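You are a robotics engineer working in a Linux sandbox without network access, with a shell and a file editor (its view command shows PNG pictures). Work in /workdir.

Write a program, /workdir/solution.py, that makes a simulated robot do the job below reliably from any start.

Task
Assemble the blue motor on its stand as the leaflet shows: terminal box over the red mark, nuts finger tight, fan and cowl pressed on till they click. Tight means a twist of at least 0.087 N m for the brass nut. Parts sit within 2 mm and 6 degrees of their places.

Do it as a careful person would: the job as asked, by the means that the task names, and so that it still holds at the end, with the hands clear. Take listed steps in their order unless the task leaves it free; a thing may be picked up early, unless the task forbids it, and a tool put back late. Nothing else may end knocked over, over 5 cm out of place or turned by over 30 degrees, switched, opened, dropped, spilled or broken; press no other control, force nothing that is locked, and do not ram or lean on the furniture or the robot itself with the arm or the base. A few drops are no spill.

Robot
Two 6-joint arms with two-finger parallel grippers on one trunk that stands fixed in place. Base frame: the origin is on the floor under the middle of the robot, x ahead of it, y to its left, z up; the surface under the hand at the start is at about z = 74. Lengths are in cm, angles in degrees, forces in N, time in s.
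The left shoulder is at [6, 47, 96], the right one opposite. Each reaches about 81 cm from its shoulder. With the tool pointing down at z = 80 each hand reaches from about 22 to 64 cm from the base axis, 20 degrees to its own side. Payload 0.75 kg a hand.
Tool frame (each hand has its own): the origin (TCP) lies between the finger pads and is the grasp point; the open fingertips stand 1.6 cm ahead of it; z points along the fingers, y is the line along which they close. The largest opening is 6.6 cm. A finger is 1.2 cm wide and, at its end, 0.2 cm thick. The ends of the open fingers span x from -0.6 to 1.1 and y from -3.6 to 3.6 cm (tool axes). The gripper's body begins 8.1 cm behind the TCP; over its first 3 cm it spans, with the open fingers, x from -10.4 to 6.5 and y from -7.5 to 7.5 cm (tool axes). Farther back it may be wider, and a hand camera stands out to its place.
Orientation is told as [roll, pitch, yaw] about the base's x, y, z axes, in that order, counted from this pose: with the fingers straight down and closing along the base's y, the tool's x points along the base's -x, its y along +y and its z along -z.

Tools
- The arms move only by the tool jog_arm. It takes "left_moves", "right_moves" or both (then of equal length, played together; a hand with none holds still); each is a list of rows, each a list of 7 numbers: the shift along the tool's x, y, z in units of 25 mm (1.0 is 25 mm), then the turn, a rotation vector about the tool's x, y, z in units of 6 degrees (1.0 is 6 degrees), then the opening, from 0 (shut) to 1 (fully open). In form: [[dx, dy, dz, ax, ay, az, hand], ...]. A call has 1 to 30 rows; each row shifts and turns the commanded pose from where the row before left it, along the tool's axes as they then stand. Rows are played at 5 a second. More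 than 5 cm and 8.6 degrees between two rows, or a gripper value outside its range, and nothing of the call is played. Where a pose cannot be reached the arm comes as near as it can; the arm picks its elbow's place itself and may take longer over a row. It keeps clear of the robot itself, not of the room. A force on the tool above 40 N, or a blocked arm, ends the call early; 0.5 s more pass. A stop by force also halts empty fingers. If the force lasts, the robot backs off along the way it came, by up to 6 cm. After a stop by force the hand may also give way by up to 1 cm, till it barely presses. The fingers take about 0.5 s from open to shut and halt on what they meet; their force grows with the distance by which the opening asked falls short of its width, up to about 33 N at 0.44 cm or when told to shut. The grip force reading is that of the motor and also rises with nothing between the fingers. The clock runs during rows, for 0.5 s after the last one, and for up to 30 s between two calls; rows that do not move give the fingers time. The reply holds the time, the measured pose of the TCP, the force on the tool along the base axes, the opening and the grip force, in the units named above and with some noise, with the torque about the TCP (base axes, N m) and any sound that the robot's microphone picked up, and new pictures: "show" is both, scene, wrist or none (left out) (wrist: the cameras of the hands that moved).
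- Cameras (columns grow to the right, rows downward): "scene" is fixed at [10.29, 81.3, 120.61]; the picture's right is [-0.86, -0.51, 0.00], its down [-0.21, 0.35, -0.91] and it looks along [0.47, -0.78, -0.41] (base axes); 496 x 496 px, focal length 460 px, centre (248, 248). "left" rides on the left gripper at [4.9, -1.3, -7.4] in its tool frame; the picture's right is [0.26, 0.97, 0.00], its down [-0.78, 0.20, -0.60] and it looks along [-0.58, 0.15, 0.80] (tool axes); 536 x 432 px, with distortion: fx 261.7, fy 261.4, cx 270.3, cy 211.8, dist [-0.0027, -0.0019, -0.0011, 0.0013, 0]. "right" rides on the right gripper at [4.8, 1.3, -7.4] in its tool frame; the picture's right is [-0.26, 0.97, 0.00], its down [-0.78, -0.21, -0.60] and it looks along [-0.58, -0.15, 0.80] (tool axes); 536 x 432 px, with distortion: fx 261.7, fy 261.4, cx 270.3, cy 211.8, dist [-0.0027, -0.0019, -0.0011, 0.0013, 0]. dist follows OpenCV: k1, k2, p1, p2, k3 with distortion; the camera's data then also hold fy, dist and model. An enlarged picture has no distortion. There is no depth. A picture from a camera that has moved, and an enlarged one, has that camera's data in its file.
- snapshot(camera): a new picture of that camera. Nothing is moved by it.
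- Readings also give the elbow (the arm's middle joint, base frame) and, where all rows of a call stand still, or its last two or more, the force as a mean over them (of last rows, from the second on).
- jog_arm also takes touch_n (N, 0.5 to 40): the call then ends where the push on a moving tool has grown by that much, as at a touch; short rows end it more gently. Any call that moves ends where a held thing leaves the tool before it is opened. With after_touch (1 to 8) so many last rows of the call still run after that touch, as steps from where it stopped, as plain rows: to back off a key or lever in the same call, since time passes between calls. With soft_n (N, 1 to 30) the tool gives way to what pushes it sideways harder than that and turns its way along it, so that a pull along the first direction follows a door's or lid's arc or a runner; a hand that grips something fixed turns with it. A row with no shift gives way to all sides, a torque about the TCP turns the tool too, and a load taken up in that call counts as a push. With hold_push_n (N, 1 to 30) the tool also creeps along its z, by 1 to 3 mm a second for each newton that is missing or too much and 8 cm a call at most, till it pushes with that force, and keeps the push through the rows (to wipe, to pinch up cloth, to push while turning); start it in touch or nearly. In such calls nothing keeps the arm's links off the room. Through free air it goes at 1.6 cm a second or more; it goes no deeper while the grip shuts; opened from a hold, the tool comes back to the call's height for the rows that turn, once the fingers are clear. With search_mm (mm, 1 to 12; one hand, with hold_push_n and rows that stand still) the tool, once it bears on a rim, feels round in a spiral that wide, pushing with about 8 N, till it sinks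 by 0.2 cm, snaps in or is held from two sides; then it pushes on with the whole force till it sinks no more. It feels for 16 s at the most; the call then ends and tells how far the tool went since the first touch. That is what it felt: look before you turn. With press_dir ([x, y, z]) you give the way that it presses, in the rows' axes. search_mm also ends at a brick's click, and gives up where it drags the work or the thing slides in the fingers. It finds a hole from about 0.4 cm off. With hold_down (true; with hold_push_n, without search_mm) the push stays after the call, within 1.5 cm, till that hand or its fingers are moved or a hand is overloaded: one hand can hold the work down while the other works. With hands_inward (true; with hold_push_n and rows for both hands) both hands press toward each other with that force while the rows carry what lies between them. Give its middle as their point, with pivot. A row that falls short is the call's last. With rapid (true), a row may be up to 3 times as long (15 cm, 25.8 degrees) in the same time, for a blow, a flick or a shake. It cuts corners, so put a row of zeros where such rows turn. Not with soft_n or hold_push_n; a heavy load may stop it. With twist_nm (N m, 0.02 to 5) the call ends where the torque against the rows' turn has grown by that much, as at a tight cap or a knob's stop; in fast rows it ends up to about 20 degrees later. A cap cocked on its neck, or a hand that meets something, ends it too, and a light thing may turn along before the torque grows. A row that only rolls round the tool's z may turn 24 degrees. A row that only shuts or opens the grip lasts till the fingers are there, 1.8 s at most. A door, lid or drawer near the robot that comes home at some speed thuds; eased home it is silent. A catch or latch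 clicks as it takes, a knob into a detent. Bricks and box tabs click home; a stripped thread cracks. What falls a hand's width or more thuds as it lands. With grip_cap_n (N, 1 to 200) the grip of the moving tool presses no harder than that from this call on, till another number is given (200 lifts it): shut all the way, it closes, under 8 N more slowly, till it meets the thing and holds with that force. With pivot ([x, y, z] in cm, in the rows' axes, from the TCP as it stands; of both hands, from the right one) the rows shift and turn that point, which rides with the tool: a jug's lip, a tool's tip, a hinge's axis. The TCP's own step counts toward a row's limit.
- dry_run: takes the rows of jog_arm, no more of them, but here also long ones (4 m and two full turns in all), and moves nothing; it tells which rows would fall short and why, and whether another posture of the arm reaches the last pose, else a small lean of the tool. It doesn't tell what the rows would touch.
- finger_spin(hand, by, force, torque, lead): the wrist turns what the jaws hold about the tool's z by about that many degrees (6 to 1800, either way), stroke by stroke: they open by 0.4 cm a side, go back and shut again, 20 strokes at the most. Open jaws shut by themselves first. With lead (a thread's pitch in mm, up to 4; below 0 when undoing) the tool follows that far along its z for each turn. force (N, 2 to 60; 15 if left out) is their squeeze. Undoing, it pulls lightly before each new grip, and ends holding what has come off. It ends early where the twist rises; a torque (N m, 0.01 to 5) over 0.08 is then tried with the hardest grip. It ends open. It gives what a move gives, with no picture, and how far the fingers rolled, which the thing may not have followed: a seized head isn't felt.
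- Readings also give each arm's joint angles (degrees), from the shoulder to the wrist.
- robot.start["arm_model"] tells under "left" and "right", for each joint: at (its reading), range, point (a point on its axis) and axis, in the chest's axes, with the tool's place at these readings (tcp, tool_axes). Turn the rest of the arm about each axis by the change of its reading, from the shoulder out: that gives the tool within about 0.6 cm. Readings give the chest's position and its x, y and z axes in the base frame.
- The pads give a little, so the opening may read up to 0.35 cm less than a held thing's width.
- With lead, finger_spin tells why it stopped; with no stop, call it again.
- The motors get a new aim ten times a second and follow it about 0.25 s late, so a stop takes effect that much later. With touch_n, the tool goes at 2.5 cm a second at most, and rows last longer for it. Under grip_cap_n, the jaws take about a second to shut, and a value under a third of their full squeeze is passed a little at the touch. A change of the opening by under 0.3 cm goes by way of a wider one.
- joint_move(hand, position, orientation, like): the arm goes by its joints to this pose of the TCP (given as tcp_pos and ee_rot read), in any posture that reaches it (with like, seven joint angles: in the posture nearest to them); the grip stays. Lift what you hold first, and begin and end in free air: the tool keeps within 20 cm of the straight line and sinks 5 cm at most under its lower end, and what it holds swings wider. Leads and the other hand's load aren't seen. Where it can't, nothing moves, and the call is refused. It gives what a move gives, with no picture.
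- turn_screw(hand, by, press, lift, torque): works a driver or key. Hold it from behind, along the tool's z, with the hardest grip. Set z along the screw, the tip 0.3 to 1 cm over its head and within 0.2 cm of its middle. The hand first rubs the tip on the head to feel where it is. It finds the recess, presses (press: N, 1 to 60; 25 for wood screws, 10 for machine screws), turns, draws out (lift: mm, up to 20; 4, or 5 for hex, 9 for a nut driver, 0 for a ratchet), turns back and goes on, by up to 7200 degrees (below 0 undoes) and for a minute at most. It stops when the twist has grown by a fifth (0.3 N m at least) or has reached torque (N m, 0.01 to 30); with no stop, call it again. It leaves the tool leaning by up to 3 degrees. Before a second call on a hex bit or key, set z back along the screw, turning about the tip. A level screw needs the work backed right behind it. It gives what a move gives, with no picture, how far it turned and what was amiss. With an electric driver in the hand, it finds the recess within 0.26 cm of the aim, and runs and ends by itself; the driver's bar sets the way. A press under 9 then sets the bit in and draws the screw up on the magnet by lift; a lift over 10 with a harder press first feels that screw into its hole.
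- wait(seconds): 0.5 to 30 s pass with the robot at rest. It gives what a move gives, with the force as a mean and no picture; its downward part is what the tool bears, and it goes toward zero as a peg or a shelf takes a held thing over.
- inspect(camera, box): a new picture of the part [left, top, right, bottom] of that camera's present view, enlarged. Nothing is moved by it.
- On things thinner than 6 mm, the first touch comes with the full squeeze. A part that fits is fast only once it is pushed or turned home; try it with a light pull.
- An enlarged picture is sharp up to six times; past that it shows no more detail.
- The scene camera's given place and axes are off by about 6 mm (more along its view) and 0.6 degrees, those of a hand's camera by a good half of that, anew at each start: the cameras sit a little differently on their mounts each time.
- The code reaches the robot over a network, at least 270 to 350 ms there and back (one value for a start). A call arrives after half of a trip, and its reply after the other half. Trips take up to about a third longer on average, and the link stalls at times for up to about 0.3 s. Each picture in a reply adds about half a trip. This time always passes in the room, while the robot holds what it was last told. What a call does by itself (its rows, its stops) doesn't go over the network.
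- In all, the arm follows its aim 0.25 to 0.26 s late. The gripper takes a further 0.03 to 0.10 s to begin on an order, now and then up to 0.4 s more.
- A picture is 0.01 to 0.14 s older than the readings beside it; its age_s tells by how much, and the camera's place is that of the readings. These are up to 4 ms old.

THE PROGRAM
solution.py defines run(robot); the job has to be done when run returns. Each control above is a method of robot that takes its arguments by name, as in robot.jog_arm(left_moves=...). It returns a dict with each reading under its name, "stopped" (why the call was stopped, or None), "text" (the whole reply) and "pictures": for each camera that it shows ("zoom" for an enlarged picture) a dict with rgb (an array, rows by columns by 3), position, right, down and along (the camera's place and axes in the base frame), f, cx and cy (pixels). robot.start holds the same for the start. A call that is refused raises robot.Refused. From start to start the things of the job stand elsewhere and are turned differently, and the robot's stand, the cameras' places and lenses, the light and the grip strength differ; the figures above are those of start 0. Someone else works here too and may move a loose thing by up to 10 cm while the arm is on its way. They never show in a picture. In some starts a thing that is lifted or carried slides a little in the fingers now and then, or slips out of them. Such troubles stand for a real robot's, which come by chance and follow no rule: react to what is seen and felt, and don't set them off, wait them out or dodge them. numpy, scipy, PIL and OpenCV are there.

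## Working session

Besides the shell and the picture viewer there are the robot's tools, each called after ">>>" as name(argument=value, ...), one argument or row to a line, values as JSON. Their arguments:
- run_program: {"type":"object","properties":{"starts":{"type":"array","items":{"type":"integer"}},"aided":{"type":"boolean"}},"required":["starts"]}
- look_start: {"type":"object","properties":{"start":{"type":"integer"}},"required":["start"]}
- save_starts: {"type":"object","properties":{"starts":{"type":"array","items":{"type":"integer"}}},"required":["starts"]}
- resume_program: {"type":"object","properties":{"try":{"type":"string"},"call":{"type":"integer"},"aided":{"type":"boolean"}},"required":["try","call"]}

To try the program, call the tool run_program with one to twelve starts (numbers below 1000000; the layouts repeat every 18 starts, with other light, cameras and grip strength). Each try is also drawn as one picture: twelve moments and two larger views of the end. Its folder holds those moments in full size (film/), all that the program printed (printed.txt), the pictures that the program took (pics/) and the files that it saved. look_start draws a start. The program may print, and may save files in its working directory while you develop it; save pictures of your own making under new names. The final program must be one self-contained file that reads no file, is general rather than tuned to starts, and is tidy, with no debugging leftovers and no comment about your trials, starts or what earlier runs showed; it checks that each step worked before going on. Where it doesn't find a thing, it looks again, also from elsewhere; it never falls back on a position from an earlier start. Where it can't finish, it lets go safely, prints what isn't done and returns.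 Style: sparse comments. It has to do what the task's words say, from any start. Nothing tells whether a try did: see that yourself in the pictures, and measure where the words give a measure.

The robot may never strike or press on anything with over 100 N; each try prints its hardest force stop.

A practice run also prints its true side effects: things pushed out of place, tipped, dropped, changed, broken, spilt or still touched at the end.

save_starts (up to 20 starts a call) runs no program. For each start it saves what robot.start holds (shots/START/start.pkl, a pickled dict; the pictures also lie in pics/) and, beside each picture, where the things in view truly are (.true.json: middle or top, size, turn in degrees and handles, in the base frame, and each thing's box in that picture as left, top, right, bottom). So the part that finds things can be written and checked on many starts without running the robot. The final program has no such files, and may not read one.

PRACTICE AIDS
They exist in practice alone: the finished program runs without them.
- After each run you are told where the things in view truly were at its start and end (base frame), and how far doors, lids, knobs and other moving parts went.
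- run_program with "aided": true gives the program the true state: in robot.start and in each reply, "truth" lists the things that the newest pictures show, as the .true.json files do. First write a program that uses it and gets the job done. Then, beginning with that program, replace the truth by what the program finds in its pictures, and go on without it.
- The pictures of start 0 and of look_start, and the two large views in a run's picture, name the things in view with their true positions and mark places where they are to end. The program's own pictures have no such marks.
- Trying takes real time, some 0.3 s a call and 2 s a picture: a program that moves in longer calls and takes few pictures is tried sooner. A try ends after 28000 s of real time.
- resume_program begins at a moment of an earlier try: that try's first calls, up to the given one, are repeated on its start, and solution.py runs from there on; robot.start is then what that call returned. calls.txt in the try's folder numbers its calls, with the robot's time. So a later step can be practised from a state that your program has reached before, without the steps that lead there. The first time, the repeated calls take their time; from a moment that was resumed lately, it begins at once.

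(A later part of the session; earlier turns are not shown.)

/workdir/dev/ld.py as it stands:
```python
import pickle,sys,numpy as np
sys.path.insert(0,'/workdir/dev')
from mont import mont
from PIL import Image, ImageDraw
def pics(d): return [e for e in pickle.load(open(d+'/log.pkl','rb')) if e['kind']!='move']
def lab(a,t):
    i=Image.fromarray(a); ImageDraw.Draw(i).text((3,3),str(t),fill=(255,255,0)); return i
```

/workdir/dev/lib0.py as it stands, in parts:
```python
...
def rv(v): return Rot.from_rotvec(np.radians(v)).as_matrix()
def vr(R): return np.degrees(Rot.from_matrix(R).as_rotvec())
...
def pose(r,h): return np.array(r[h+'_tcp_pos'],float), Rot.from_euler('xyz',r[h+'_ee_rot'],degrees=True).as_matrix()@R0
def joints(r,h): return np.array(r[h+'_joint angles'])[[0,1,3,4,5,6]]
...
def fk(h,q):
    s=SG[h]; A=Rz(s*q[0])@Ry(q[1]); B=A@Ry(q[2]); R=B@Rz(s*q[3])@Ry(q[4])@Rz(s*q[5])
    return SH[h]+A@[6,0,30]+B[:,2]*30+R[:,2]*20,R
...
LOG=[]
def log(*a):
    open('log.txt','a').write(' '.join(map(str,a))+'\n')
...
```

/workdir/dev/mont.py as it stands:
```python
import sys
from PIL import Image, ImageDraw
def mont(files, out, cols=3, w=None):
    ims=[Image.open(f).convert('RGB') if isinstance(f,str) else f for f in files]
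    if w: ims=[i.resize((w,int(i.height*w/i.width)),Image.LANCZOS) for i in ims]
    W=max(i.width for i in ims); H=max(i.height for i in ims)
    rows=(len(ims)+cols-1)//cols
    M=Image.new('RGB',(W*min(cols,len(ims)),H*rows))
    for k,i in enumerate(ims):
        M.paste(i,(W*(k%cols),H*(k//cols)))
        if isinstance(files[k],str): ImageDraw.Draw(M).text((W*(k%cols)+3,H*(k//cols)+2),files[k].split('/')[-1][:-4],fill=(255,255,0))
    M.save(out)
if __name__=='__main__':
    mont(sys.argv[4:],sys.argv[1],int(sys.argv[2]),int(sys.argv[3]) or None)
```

View /tmp/a.png

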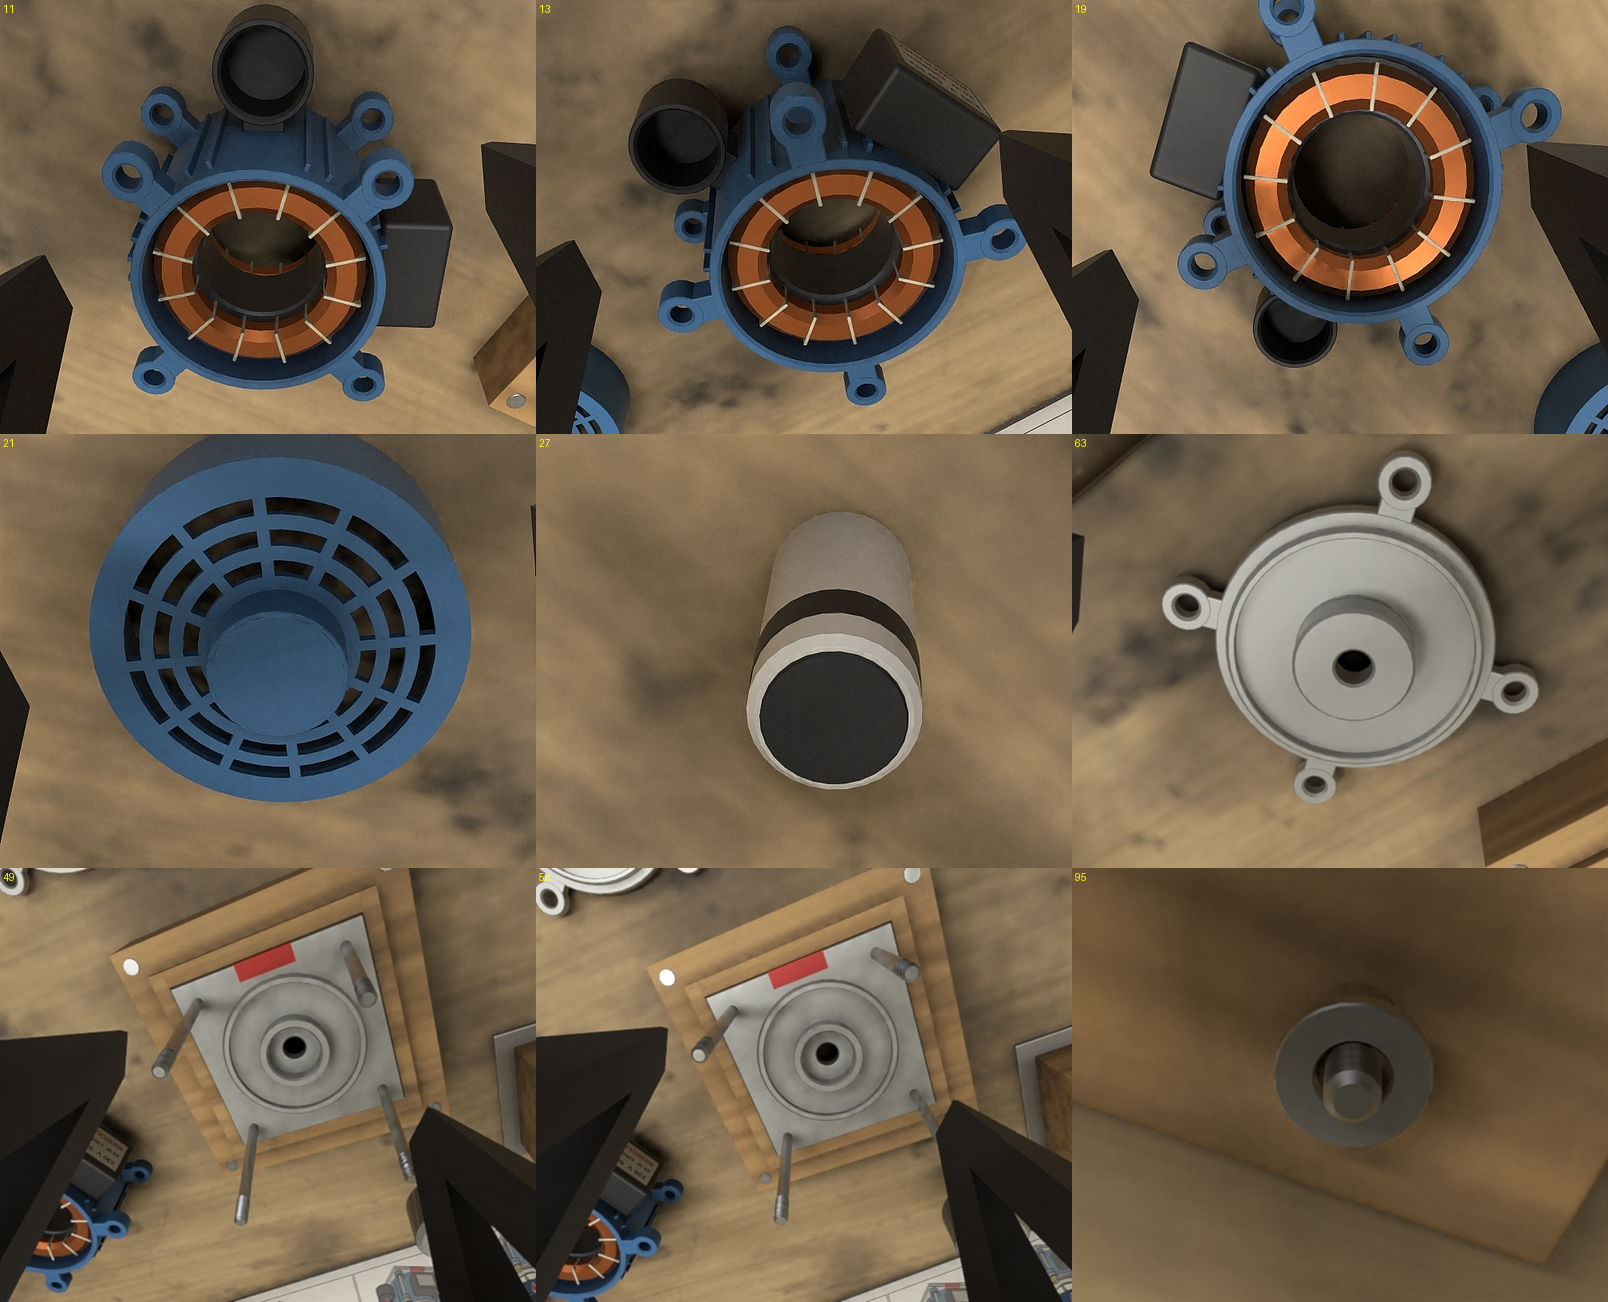

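View /tmp/b.png

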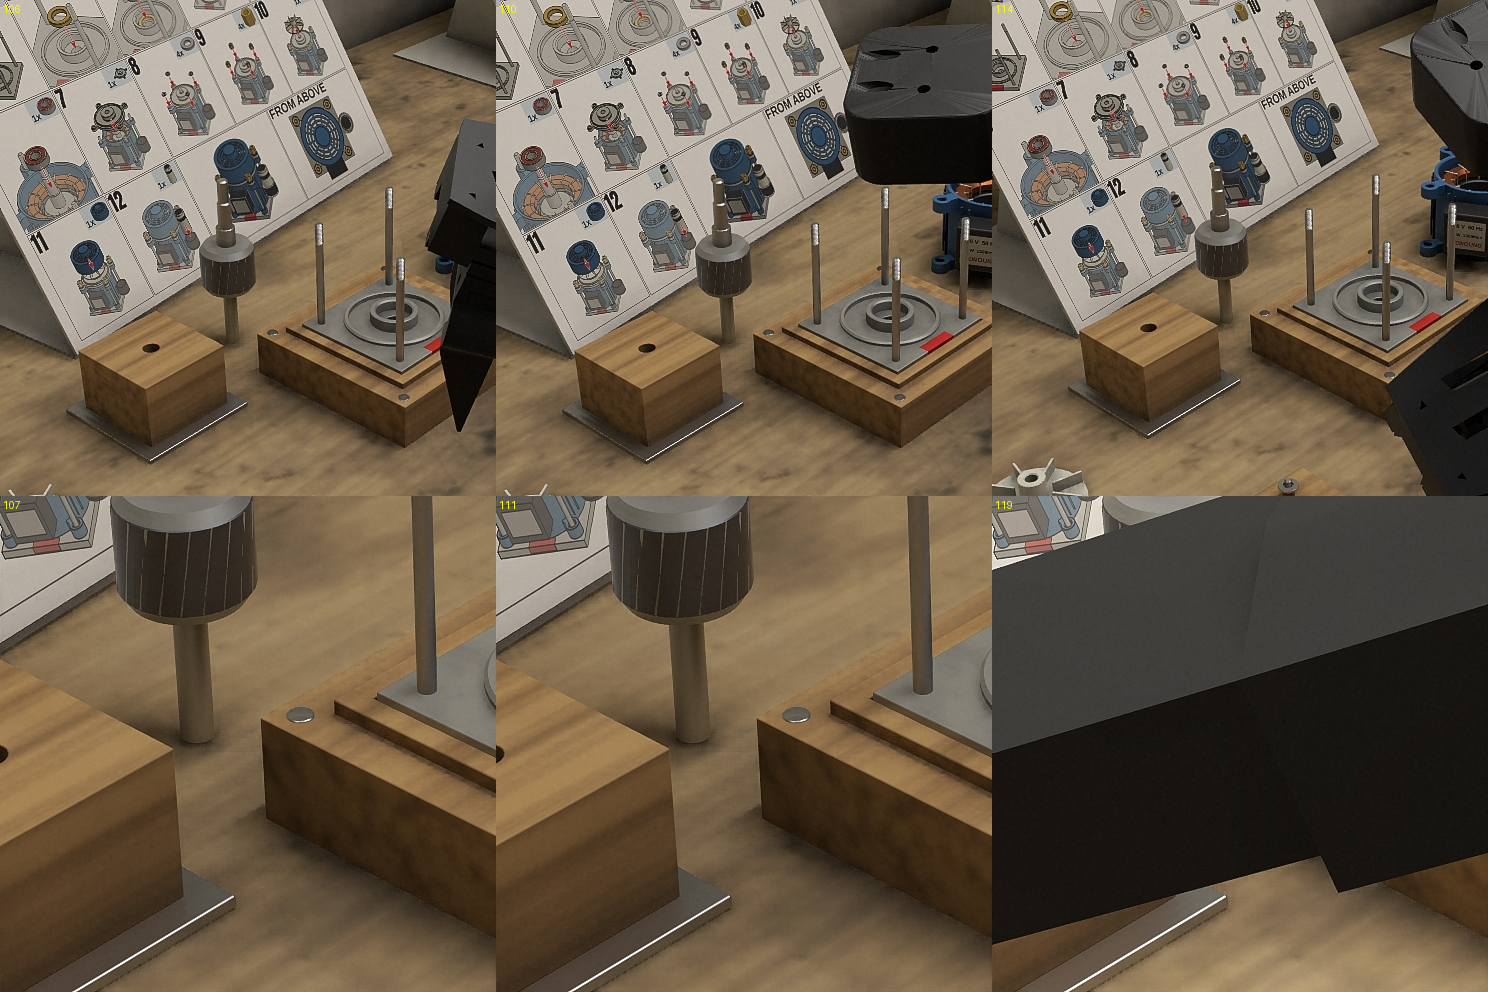

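```bash
cd /workdir; tail -22 runs/005_start2/log.txt | cut -c1-190; python3 -c "
import pickle
L=pickle.load(open('runs/005_start2/log.pkl','rb'))
seen=set()
for e in L:
    if e['kind']=='move':
        for k,v in e['r'].items():
            if k not in seen: 
                seen.add(k)
                if len(seen)>26: print(e['tag'],k,str(v)[:200])
"
```

```text
fan t 201.6 cmd [44.42 41.62 83.51] err [-0.17 -0.2  -0.35] [-0.3  0.5  0.5] F [5.6, -0.3, -3.8] q [9.0, 9.6, 0.0, 133.6, -10.4, 7.5, 13.3] gap 6.6 
tray t 206.1 cmd [32.45 38.67 89.57] err [-0.32  0.06 -0.34] [-0.1  0.4  0.5] F [0.9, -0.7, -3.9] q [17.4, -5.6, 0.0, 130.7, 0.2, 55.4, 3.1] gap 6.6 
tray t 211.8 cmd [36.06 33.57 89.57] err [-0.2   0.1   0.09] [-0.3 -0.2  0.5] F [-4.3, 3.7, 0.3] q [24.0, 2.5, 0.0, 119.8, 0.2, 57.4, 79.7] gap 6.6 
tray t 221.6 cmd [36.01 43.81 89.57] err [-0.15 -0.27 -0.21] [-0.3  0.3  0.3] F [6.7, -1.2, -1.0] q [6.4, -1.2, 0.0, 125.3, 0.3, 56.2, -78.1] gap 6.6 
tray t 228.5 cmd [26.28 40.28 85.04] err [ 0.02 -0.16  0.13] [-0.4 -0.2 -0. ] F [3.3, -2.1, -0.8] q [21.9, -25.7, 0.0, 166.3, -20.0, 10.0, 26.2] gap 6.6 
tray t 234.2 cmd [38.73 37.04 90.47] err [-0.13 -0.1   0.17] [-0.3 -0.3  0.1] F [-5.8, 1.9, 0.0] q [16.5, 19.5, 0.0, 97.3, 1.0, 87.8, 1.6] gap 6.6 
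spacer ring t 238.8 cmd [37.98 44.58 80.19] err [-0.21 -0.27 -0.27] [-0.5  0.5  0.2] F [5.9, -0.8, -3.0] q [4.5, 14.9, 0.0, 126.8, 0.8, 38.8, 0.0] gap 6.6 
spacer ring t 242.7 cmd [39.48 44.48 80.13] err [-0.15 -0.35  0.28] [-0.8 -0.4  0.1] F [-5.1, 0.1, 2.6] q [4.4, 26.4, 0.0, 108.0, 0.9, 65.1, -0.2] gap 6.6 
ball bearing t 246.3 cmd [37.27 38.7  79.69] err [-0.1  -0.06 -0.23] [-0.3  0.4  0.4] F [5.3, -2.4, -4.2] q [14.8, 16.1, 0.0, 126.2, 0.6, 38.1, 0.0] gap 6.6 
ball bearing t 250.0 cmd [38.73 38.32 79.63] err [-0.06 -0.14  0.24] [-0.5 -0.3  0.5] F [-4.6, 1.9, 1.5] q [14.8, 27.7, 0.0, 107.0, 0.6, 65.0, 0.2] gap 6.6 
tie rod washer t 253.5 cmd [41.89 45.56 80.29] err [-0.18 -0.34 -0.38] [-0.4  0.7  0. ] F [6.0, 0.8, -3.6] q [2.6, 20.1, 0.0, 117.9, 0.6, 42.8, 0.2] gap 6.6 
 t 256.0 cmd [41.89 45.56 86.29] err [-0.48 -0.29 -0.69] [-0.5  0.8  0. ] F [0.8, 0.0, -3.8] q [2.5, 12.1, 0.0, 115.9, 0.6, 52.8, 0.1] gap 6.6 
tie rod washer t 262.9 cmd [15.63 43.91 79.52] err [  8.06 -13.71  -2.52] [ 63.8  60.3 -90.6] F [1.2, -0.5, 1.7] q [49.8, 20.0, 0.0, 131.3, -10.6, 46.9, -46.9] gap 6.6 
tie rod washer t 269.9 cmd [43.39 45.51 80.23] err [-13.9   -9.67   3.32] [  8.2 -20.6 -48.6] F [0.1, -0.4, -4.6] q [38.1, 2.0, 0.0, 138.3, -24.0, 44.6, 7.7] gap 6.6 
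brass nut t 273.9 cmd [33.89 46.06 79.79] err [-8.76 -3.66  1.47] [  8.8 -19.8 -47.5] F [4.1, -0.9, -0.2] q [20.9, -13.0, 0.0, 165.7, -44.4, 10.5, 13.7] gap 6.6 
 t 276.5 cmd [33.89 46.06 85.79] err [-11.18  -3.53   0.72] [  8.7 -19.6 -47.8] F [0.2, -0.3, -4.0] q [24.9, -36.5, 0.0, 164.6, -15.6, 33.8, -13.6] gap 6.6 
brass nut t 280.9 cmd [17.87 45.04 79.65] err [ 4.53 -5.14  6.35] [ 40.3  30.1 -62.1] F [-3.4, 1.6, 0.3] q [26.4, -31.0, 0.0, 161.8, -4.9, 33.3, -44.5] gap 6.6 
brass nut t 288.1 cmd [35.39 46.01 79.73] err [-10.87   0.42   8.87] [-21.  -43.4 -17.6] F [-1.0, -1.5, -2.3] q [-28.4, -30.2, 0.0, 159.2, 38.1, 49.3, -76.0] gap 6.6 
hand t 292.3 cmd [40. 36. 90.] err [-22.34   5.69  10.69] [-20.9 -43.6 -17.9] F [0.9, 2.9, -3.1] q [58.9, -62.0, 0.0, 145.5, -21.5, 83.2, 0.9] gap 6.6 
hand t 299.5 cmd [40. 36. 90.] err [-22.39   5.67  10.73] [-20.5 -43.5 -17.8] F [-2.0, -0.9, -1.0] q [59.8, -61.8, 0.0, 145.3, -21.7, 83.7, 91.8] gap 6.6 
hand t 305.7 cmd [40. 36. 90.] err [-22.22   5.48  11.05] [-21.3 -43.6 -17.6] F [0.5, -2.5, 4.0] q [82.5, -91.4, 0.0, 155.5, -33.7, 80.3, 58.6] gap 6.6 
hand t 309.8 cmd [40. 36. 90.] err [-22.19   5.57  10.49] [-40.6 -55.5   7.9] F [2.9, 1.1, -4.4] q [148.1, -83.0, 0.0, 152.6, -41.2, 124.3, 93.7] gap 0.0 
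tie rod washer left hand out of reach, approached as far as the arm can row 1 (row 1: the arm would meet the robot's body; short by 0.6 cm and 5.0 degrees)
```

```bash
cd /workdir
python3 -c "
import sys; sys.path.insert(0,'dev')
from ld import *
from lib0 import *
P=pics('runs/005_start2')
e=P[0]['pic']; print({k:v for k,v in e.items() if k!='rgb'})
mont([lab(P[i]['pic']['rgb'],i) for i in (0,1,3,5,6,9)],'/tmp/a.png',3)
L=pickle.load(open('runs/005_start2/log.pkl','rb'))
E=[]
for e in L:
    if e['kind']=='move':
        p,R=pose(e['r'],e['h']); p2,R2=fk(e['h'],joints(e['r'],e['h'])); E.append([*(p-p2),*vr(R@R2.T)])
print(np.mean(E,0).round(3),np.std(E,0).round(3))
for c in ('left','right'):
  for e in [e for e in P if e['kind']=='pic' and e['cam']==c][:3]:
    p,R=pose(e['r'],c); k=e['pic']; print(c,(R.T@(k['position']-p)).round(2),(R.T@np.array([k['right'],k['down'],k['along']]).T).T.round(3).tolist())
"
```

```text
{'position': array([ -4.31,  77.01, 130.35]), 'right': array([-0.7569, -0.6535,  0.    ]), 'down': array([-0.3387,  0.3924, -0.8552]), 'along': array([ 0.5588, -0.6473, -0.5184]), 'f': 3293.4, 'cx': 616.1, 'cy': 342.0, 'age_s': 0.097}
[-0.027 -0.004  0.044 -0.005 -0.03   0.01 ] [0.026 0.032 0.035 0.066 0.046 0.076]
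left [ 4.96 -1.26 -7.42] [[0.256, 0.967, 0.001], [-0.776, 0.206, -0.597], [-0.577, 0.151, 0.803]]
left [ 4.91 -1.23 -7.44] [[0.255, 0.967, 0.002], [-0.776, 0.206, -0.596], [-0.577, 0.151, 0.803]]
left [ 4.92 -1.32 -7.41] [[0.255, 0.967, 0.001], [-0.775, 0.205, -0.598], [-0.578, 0.152, 0.801]]
right [ 4.96  1.41 -7.28] [[-0.257, 0.966, 0.001], [-0.777, -0.207, -0.595], [-0.575, -0.154, 0.804]]
right [ 5.    1.28 -7.26] [[-0.257, 0.966, 0.001], [-0.776, -0.205, -0.597], [-0.577, -0.154, 0.802]]
right [ 4.93  1.15 -7.3 ] [[-0.257, 0.966, 0.0], [-0.775, -0.206, -0.598], [-0.578, -0.154, 0.802]]
```

View /tmp/a.png

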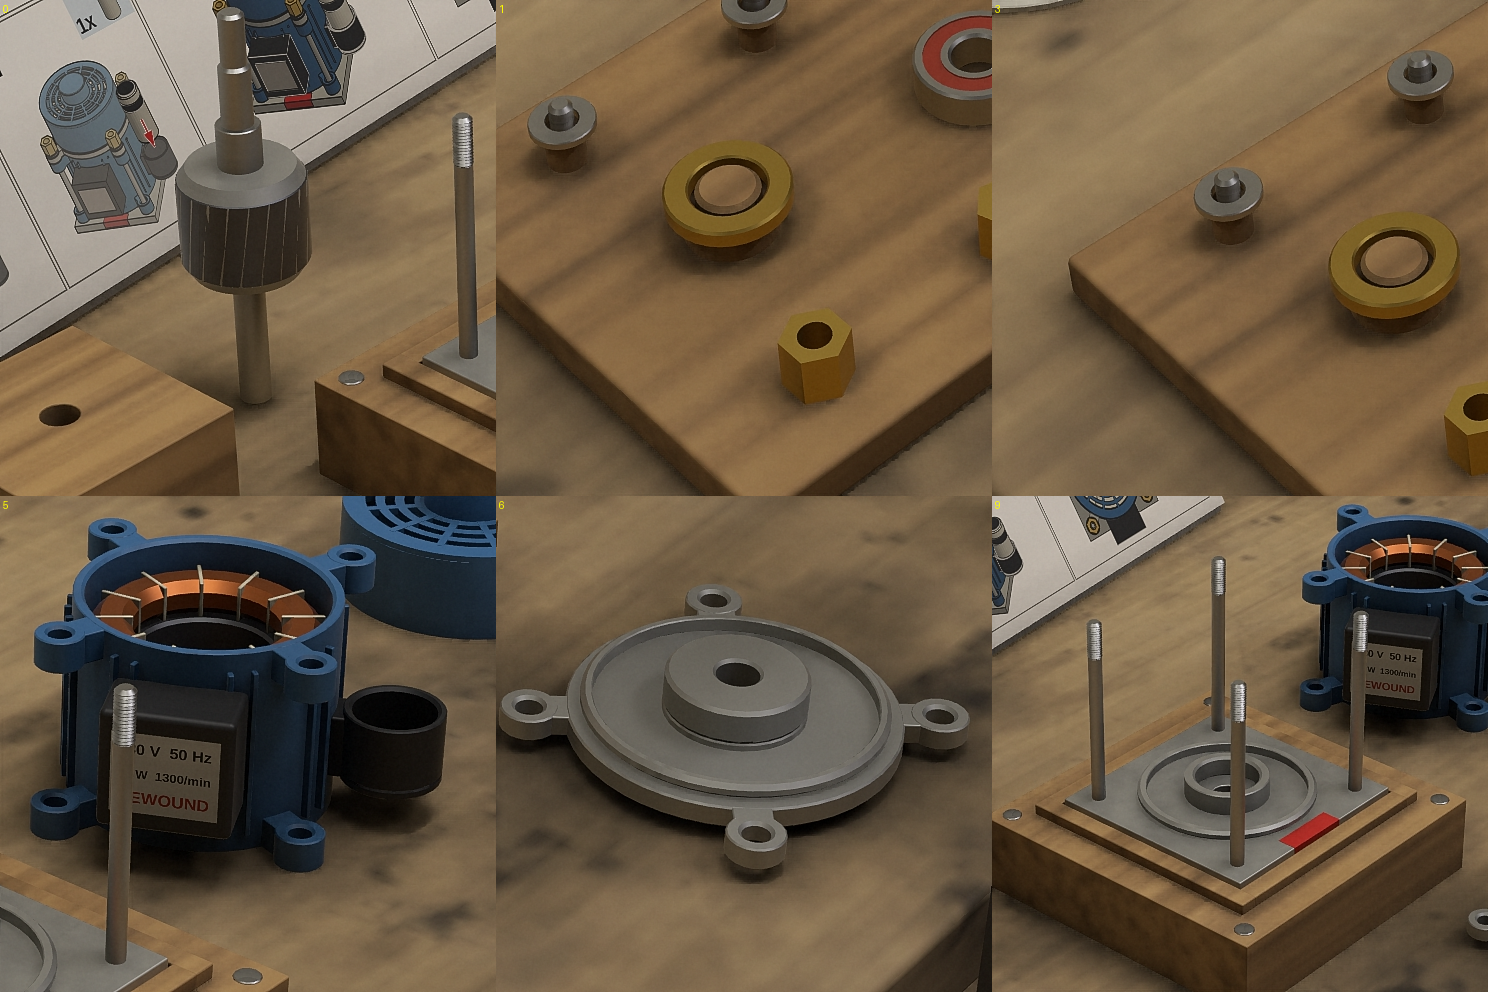

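```bash
cd /workdir; cat > dev/meas.py <<'EOF'
from ld import *
from lib0 import *
from scipy.optimize import least_squares
np.set_printoptions(precision=2,suppress=True)
P=pics('/workdir/runs/005_start2')
obs=[(0,(230,12),(61.2,18.2,87.5)),(0,(256,395),(61.2,18.2,74)),(1,(232,187),(38.6,44.7,76.1)),(1,(318,334),(34.5,46.2,76.1)),(1,(66,119),(42.5,45.7,76.1)),(6,(241,178),(34.8,6.3,76.1)),(3,(428,74),(42.2,40.9,76.1))]
k0=P[0]['pic']; Rc=np.array([k0['right'],k0['down'],k0['along']]).T
def pr(x,i,X):
    k=P[i]['pic']; d=(np.array(X)-k0['position']-x[:3])@(rv(x[3:])@Rc); return np.array([k['cx'],k['cy']])+k['f']*d[:2]/d[2]
s=least_squares(lambda x:np.r_[np.concatenate([(pr(x,i,X)-uv)/2 for i,uv,X in obs]),x/0.5],np.zeros(6)); x=s.x; print(x,s.fun*2)
C=k0['position']+x[:3]; R=rv(x[3:])@Rc
def ray(i,u,v): k=P[i]['pic']; return R@[(u%496-k['cx'])/k['f'],(v%496-k['cy'])/k['f'],1]
def atz(i,u,v,z): d=ray(i,u,v); return C+d*(z-C[2])/d[2]
def ht(i,u,v,X): d=ray(i,u,v); t=(np.array(X[:2])-C[:2])@d[:2]/(d[:2]@d[:2]); return round((C+d*t)[2],2)
def wd(i,w,X): return round(w*((np.array(X)-C)@R[:,2])/P[i]['pic']['f'],2)
if __name__=='__main__':
    b=atz(9,1462,868,74); zt=ht(9,1465,803,b); print('block',b,zt,atz(9,1247,948,zt),[atz(9,*p,zt+.1) for p in ((1011,814),(1244,929),(1439,799))])
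    c=(atz(9,1011,814,zt+.1)+atz(9,1439,799,zt+.1))/2; print(c)
    zf=ht(9,1226.5,802,c); zp=ht(9,1226.5,795.5,c); print('frame',zf,[atz(9,*p,zf)-c for p in ((1036,810),(1242,908),(1417,794))]); print('plate',zp,[atz(9,*p,zp)-c for p in ((1064,801),(1240,884),(1389,790))])
    for a,t in (((1098,797),(1093,623)),((1237,863),(1239,685)),((1355,789),(1361,615)),((1218,729),(1218,560))):
        X=atz(9,*a,zp); print('rod',X-c,ht(9,*t,X),wd(9,14,X))
    print('ring',wd(9,177,c),ht(9,1227,787,c),'boss',wd(9,84,c),wd(9,68,c),ht(9,1227,774,c),'red',[atz(9,*p,zp)-c for p in ((1281,837),(1324,813),(1338,820),(1296,845))])
    X=[61.2,18.2,82]; print('rotor',[(ht(0,u,v,X)-74,wd(0,w,X)) for u,v,w in ((230,14,26),(234,66,32),(238,127,45),(240,164,45),(241,164,105),(242,175,132),(246,255,130),(248,268,105),(256,395,32))])
    lg=[atz(5,*p,80.6) for p in ((113,530),(351,556),(60,633),(311,663))]; c=np.mean(lg,0); print('stator',c,lg-c,wd(5,272,c),wd(5,245,c),wd(5,52,c),wd(5,25,c),'lug',ht(5,61,656,lg[2]),ht(5,55,802,lg[2]),ht(5,55,824,lg[2]))
    X=[34.8,6.3,75]; print('shield',[(ht(6,u,v,X)-74,wd(6,w,X)) for u,v,w in ((737,674,147),(737,674,46),(736,700,147),(735,705,310),(735,715,337),(735,728,337))],[atz(6,*p,74.9)-X for p in ((714,598),(527,706),(940,716),(756,834))])
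EOF
cd dev; python3 meas.py
```

```text
[-0.73  0.05 -0.2   0.21  0.35  0.25] [ 0.71 -0.98 -0.05  1.63  1.37 -1.01  0.43  2.94 -0.99 -0.01 -0.94 -0.31
 -0.43 -2.16 -2.93  0.21 -0.8   0.85  1.39  1.01]
block [42.56  5.97 74.  ] 77.21 [42.71 19.8  77.21] [array([55.96, 19.06, 77.31]), array([43.51, 19.03, 77.31]), array([43.51,  6.59, 77.31])]
[49.73 12.83 77.31]
frame 77.53 [array([5.42, 5.59, 0.22]), array([-5.46,  5.43,  0.22]), array([-5.51, -5.66,  0.22])]
plate 77.84 [array([4.7 , 4.69, 0.53]), array([-4.64,  4.58,  0.53]), array([-4.75, -4.74,  0.53])]
rod [3.87 3.55 0.53] 85.86 0.57
rod [-3.59  3.53  0.53] 85.82 0.55
rod [-3.65 -3.88  0.53] 85.89 0.58
rod [ 3.79 -3.87  0.53] 85.88 0.6
ring 7.27 78.25 boss 3.45 2.79 78.87 red [array([-3.69,  0.94,  0.53]), array([-3.85, -1.59,  0.53]), array([-4.61, -1.55,  0.53]), array([-4.51,  1.  ,  0.53])]
rotor [(np.float64(13.400000000000006), np.float64(0.79)), (np.float64(11.680000000000007), np.float64(0.97)), (np.float64(9.629999999999995), np.float64(1.37)), (np.float64(8.36), np.float64(1.37)), (np.float64(8.36), np.float64(3.19)), (np.float64(7.980000000000004), np.float64(4.01)), (np.float64(5.170000000000002), np.float64(3.95)), (np.float64(4.709999999999994), np.float64(3.19)), (np.float64(0.04999999999999716), np.float64(0.97))]
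stator [54.16 -5.67 80.6 ] [[ 4.89 -1.63  0.  ]
 [-1.68 -4.95  0.  ]
 [ 1.71  4.93  0.  ]
 [-4.92  1.66  0.  ]] 8.1 7.29 1.55 0.74 lug 79.85 74.95 74.2
shield [(np.float64(2.0900000000000034), np.float64(3.77)), (np.float64(2.0900000000000034), np.float64(1.18)), (np.float64(1.2900000000000063), np.float64(3.77)), (np.float64(1.1299999999999955), np.float64(7.95)), (np.float64(0.8299999999999983), np.float64(8.64)), (np.float64(0.4200000000000017), np.float64(8.64))] [array([ 3.3 , -4.24, -0.1 ]), array([ 4.11,  3.23, -0.1 ]), array([-4.11, -3.38, -0.1 ]), array([-3.31,  4.03, -0.1 ])]
```

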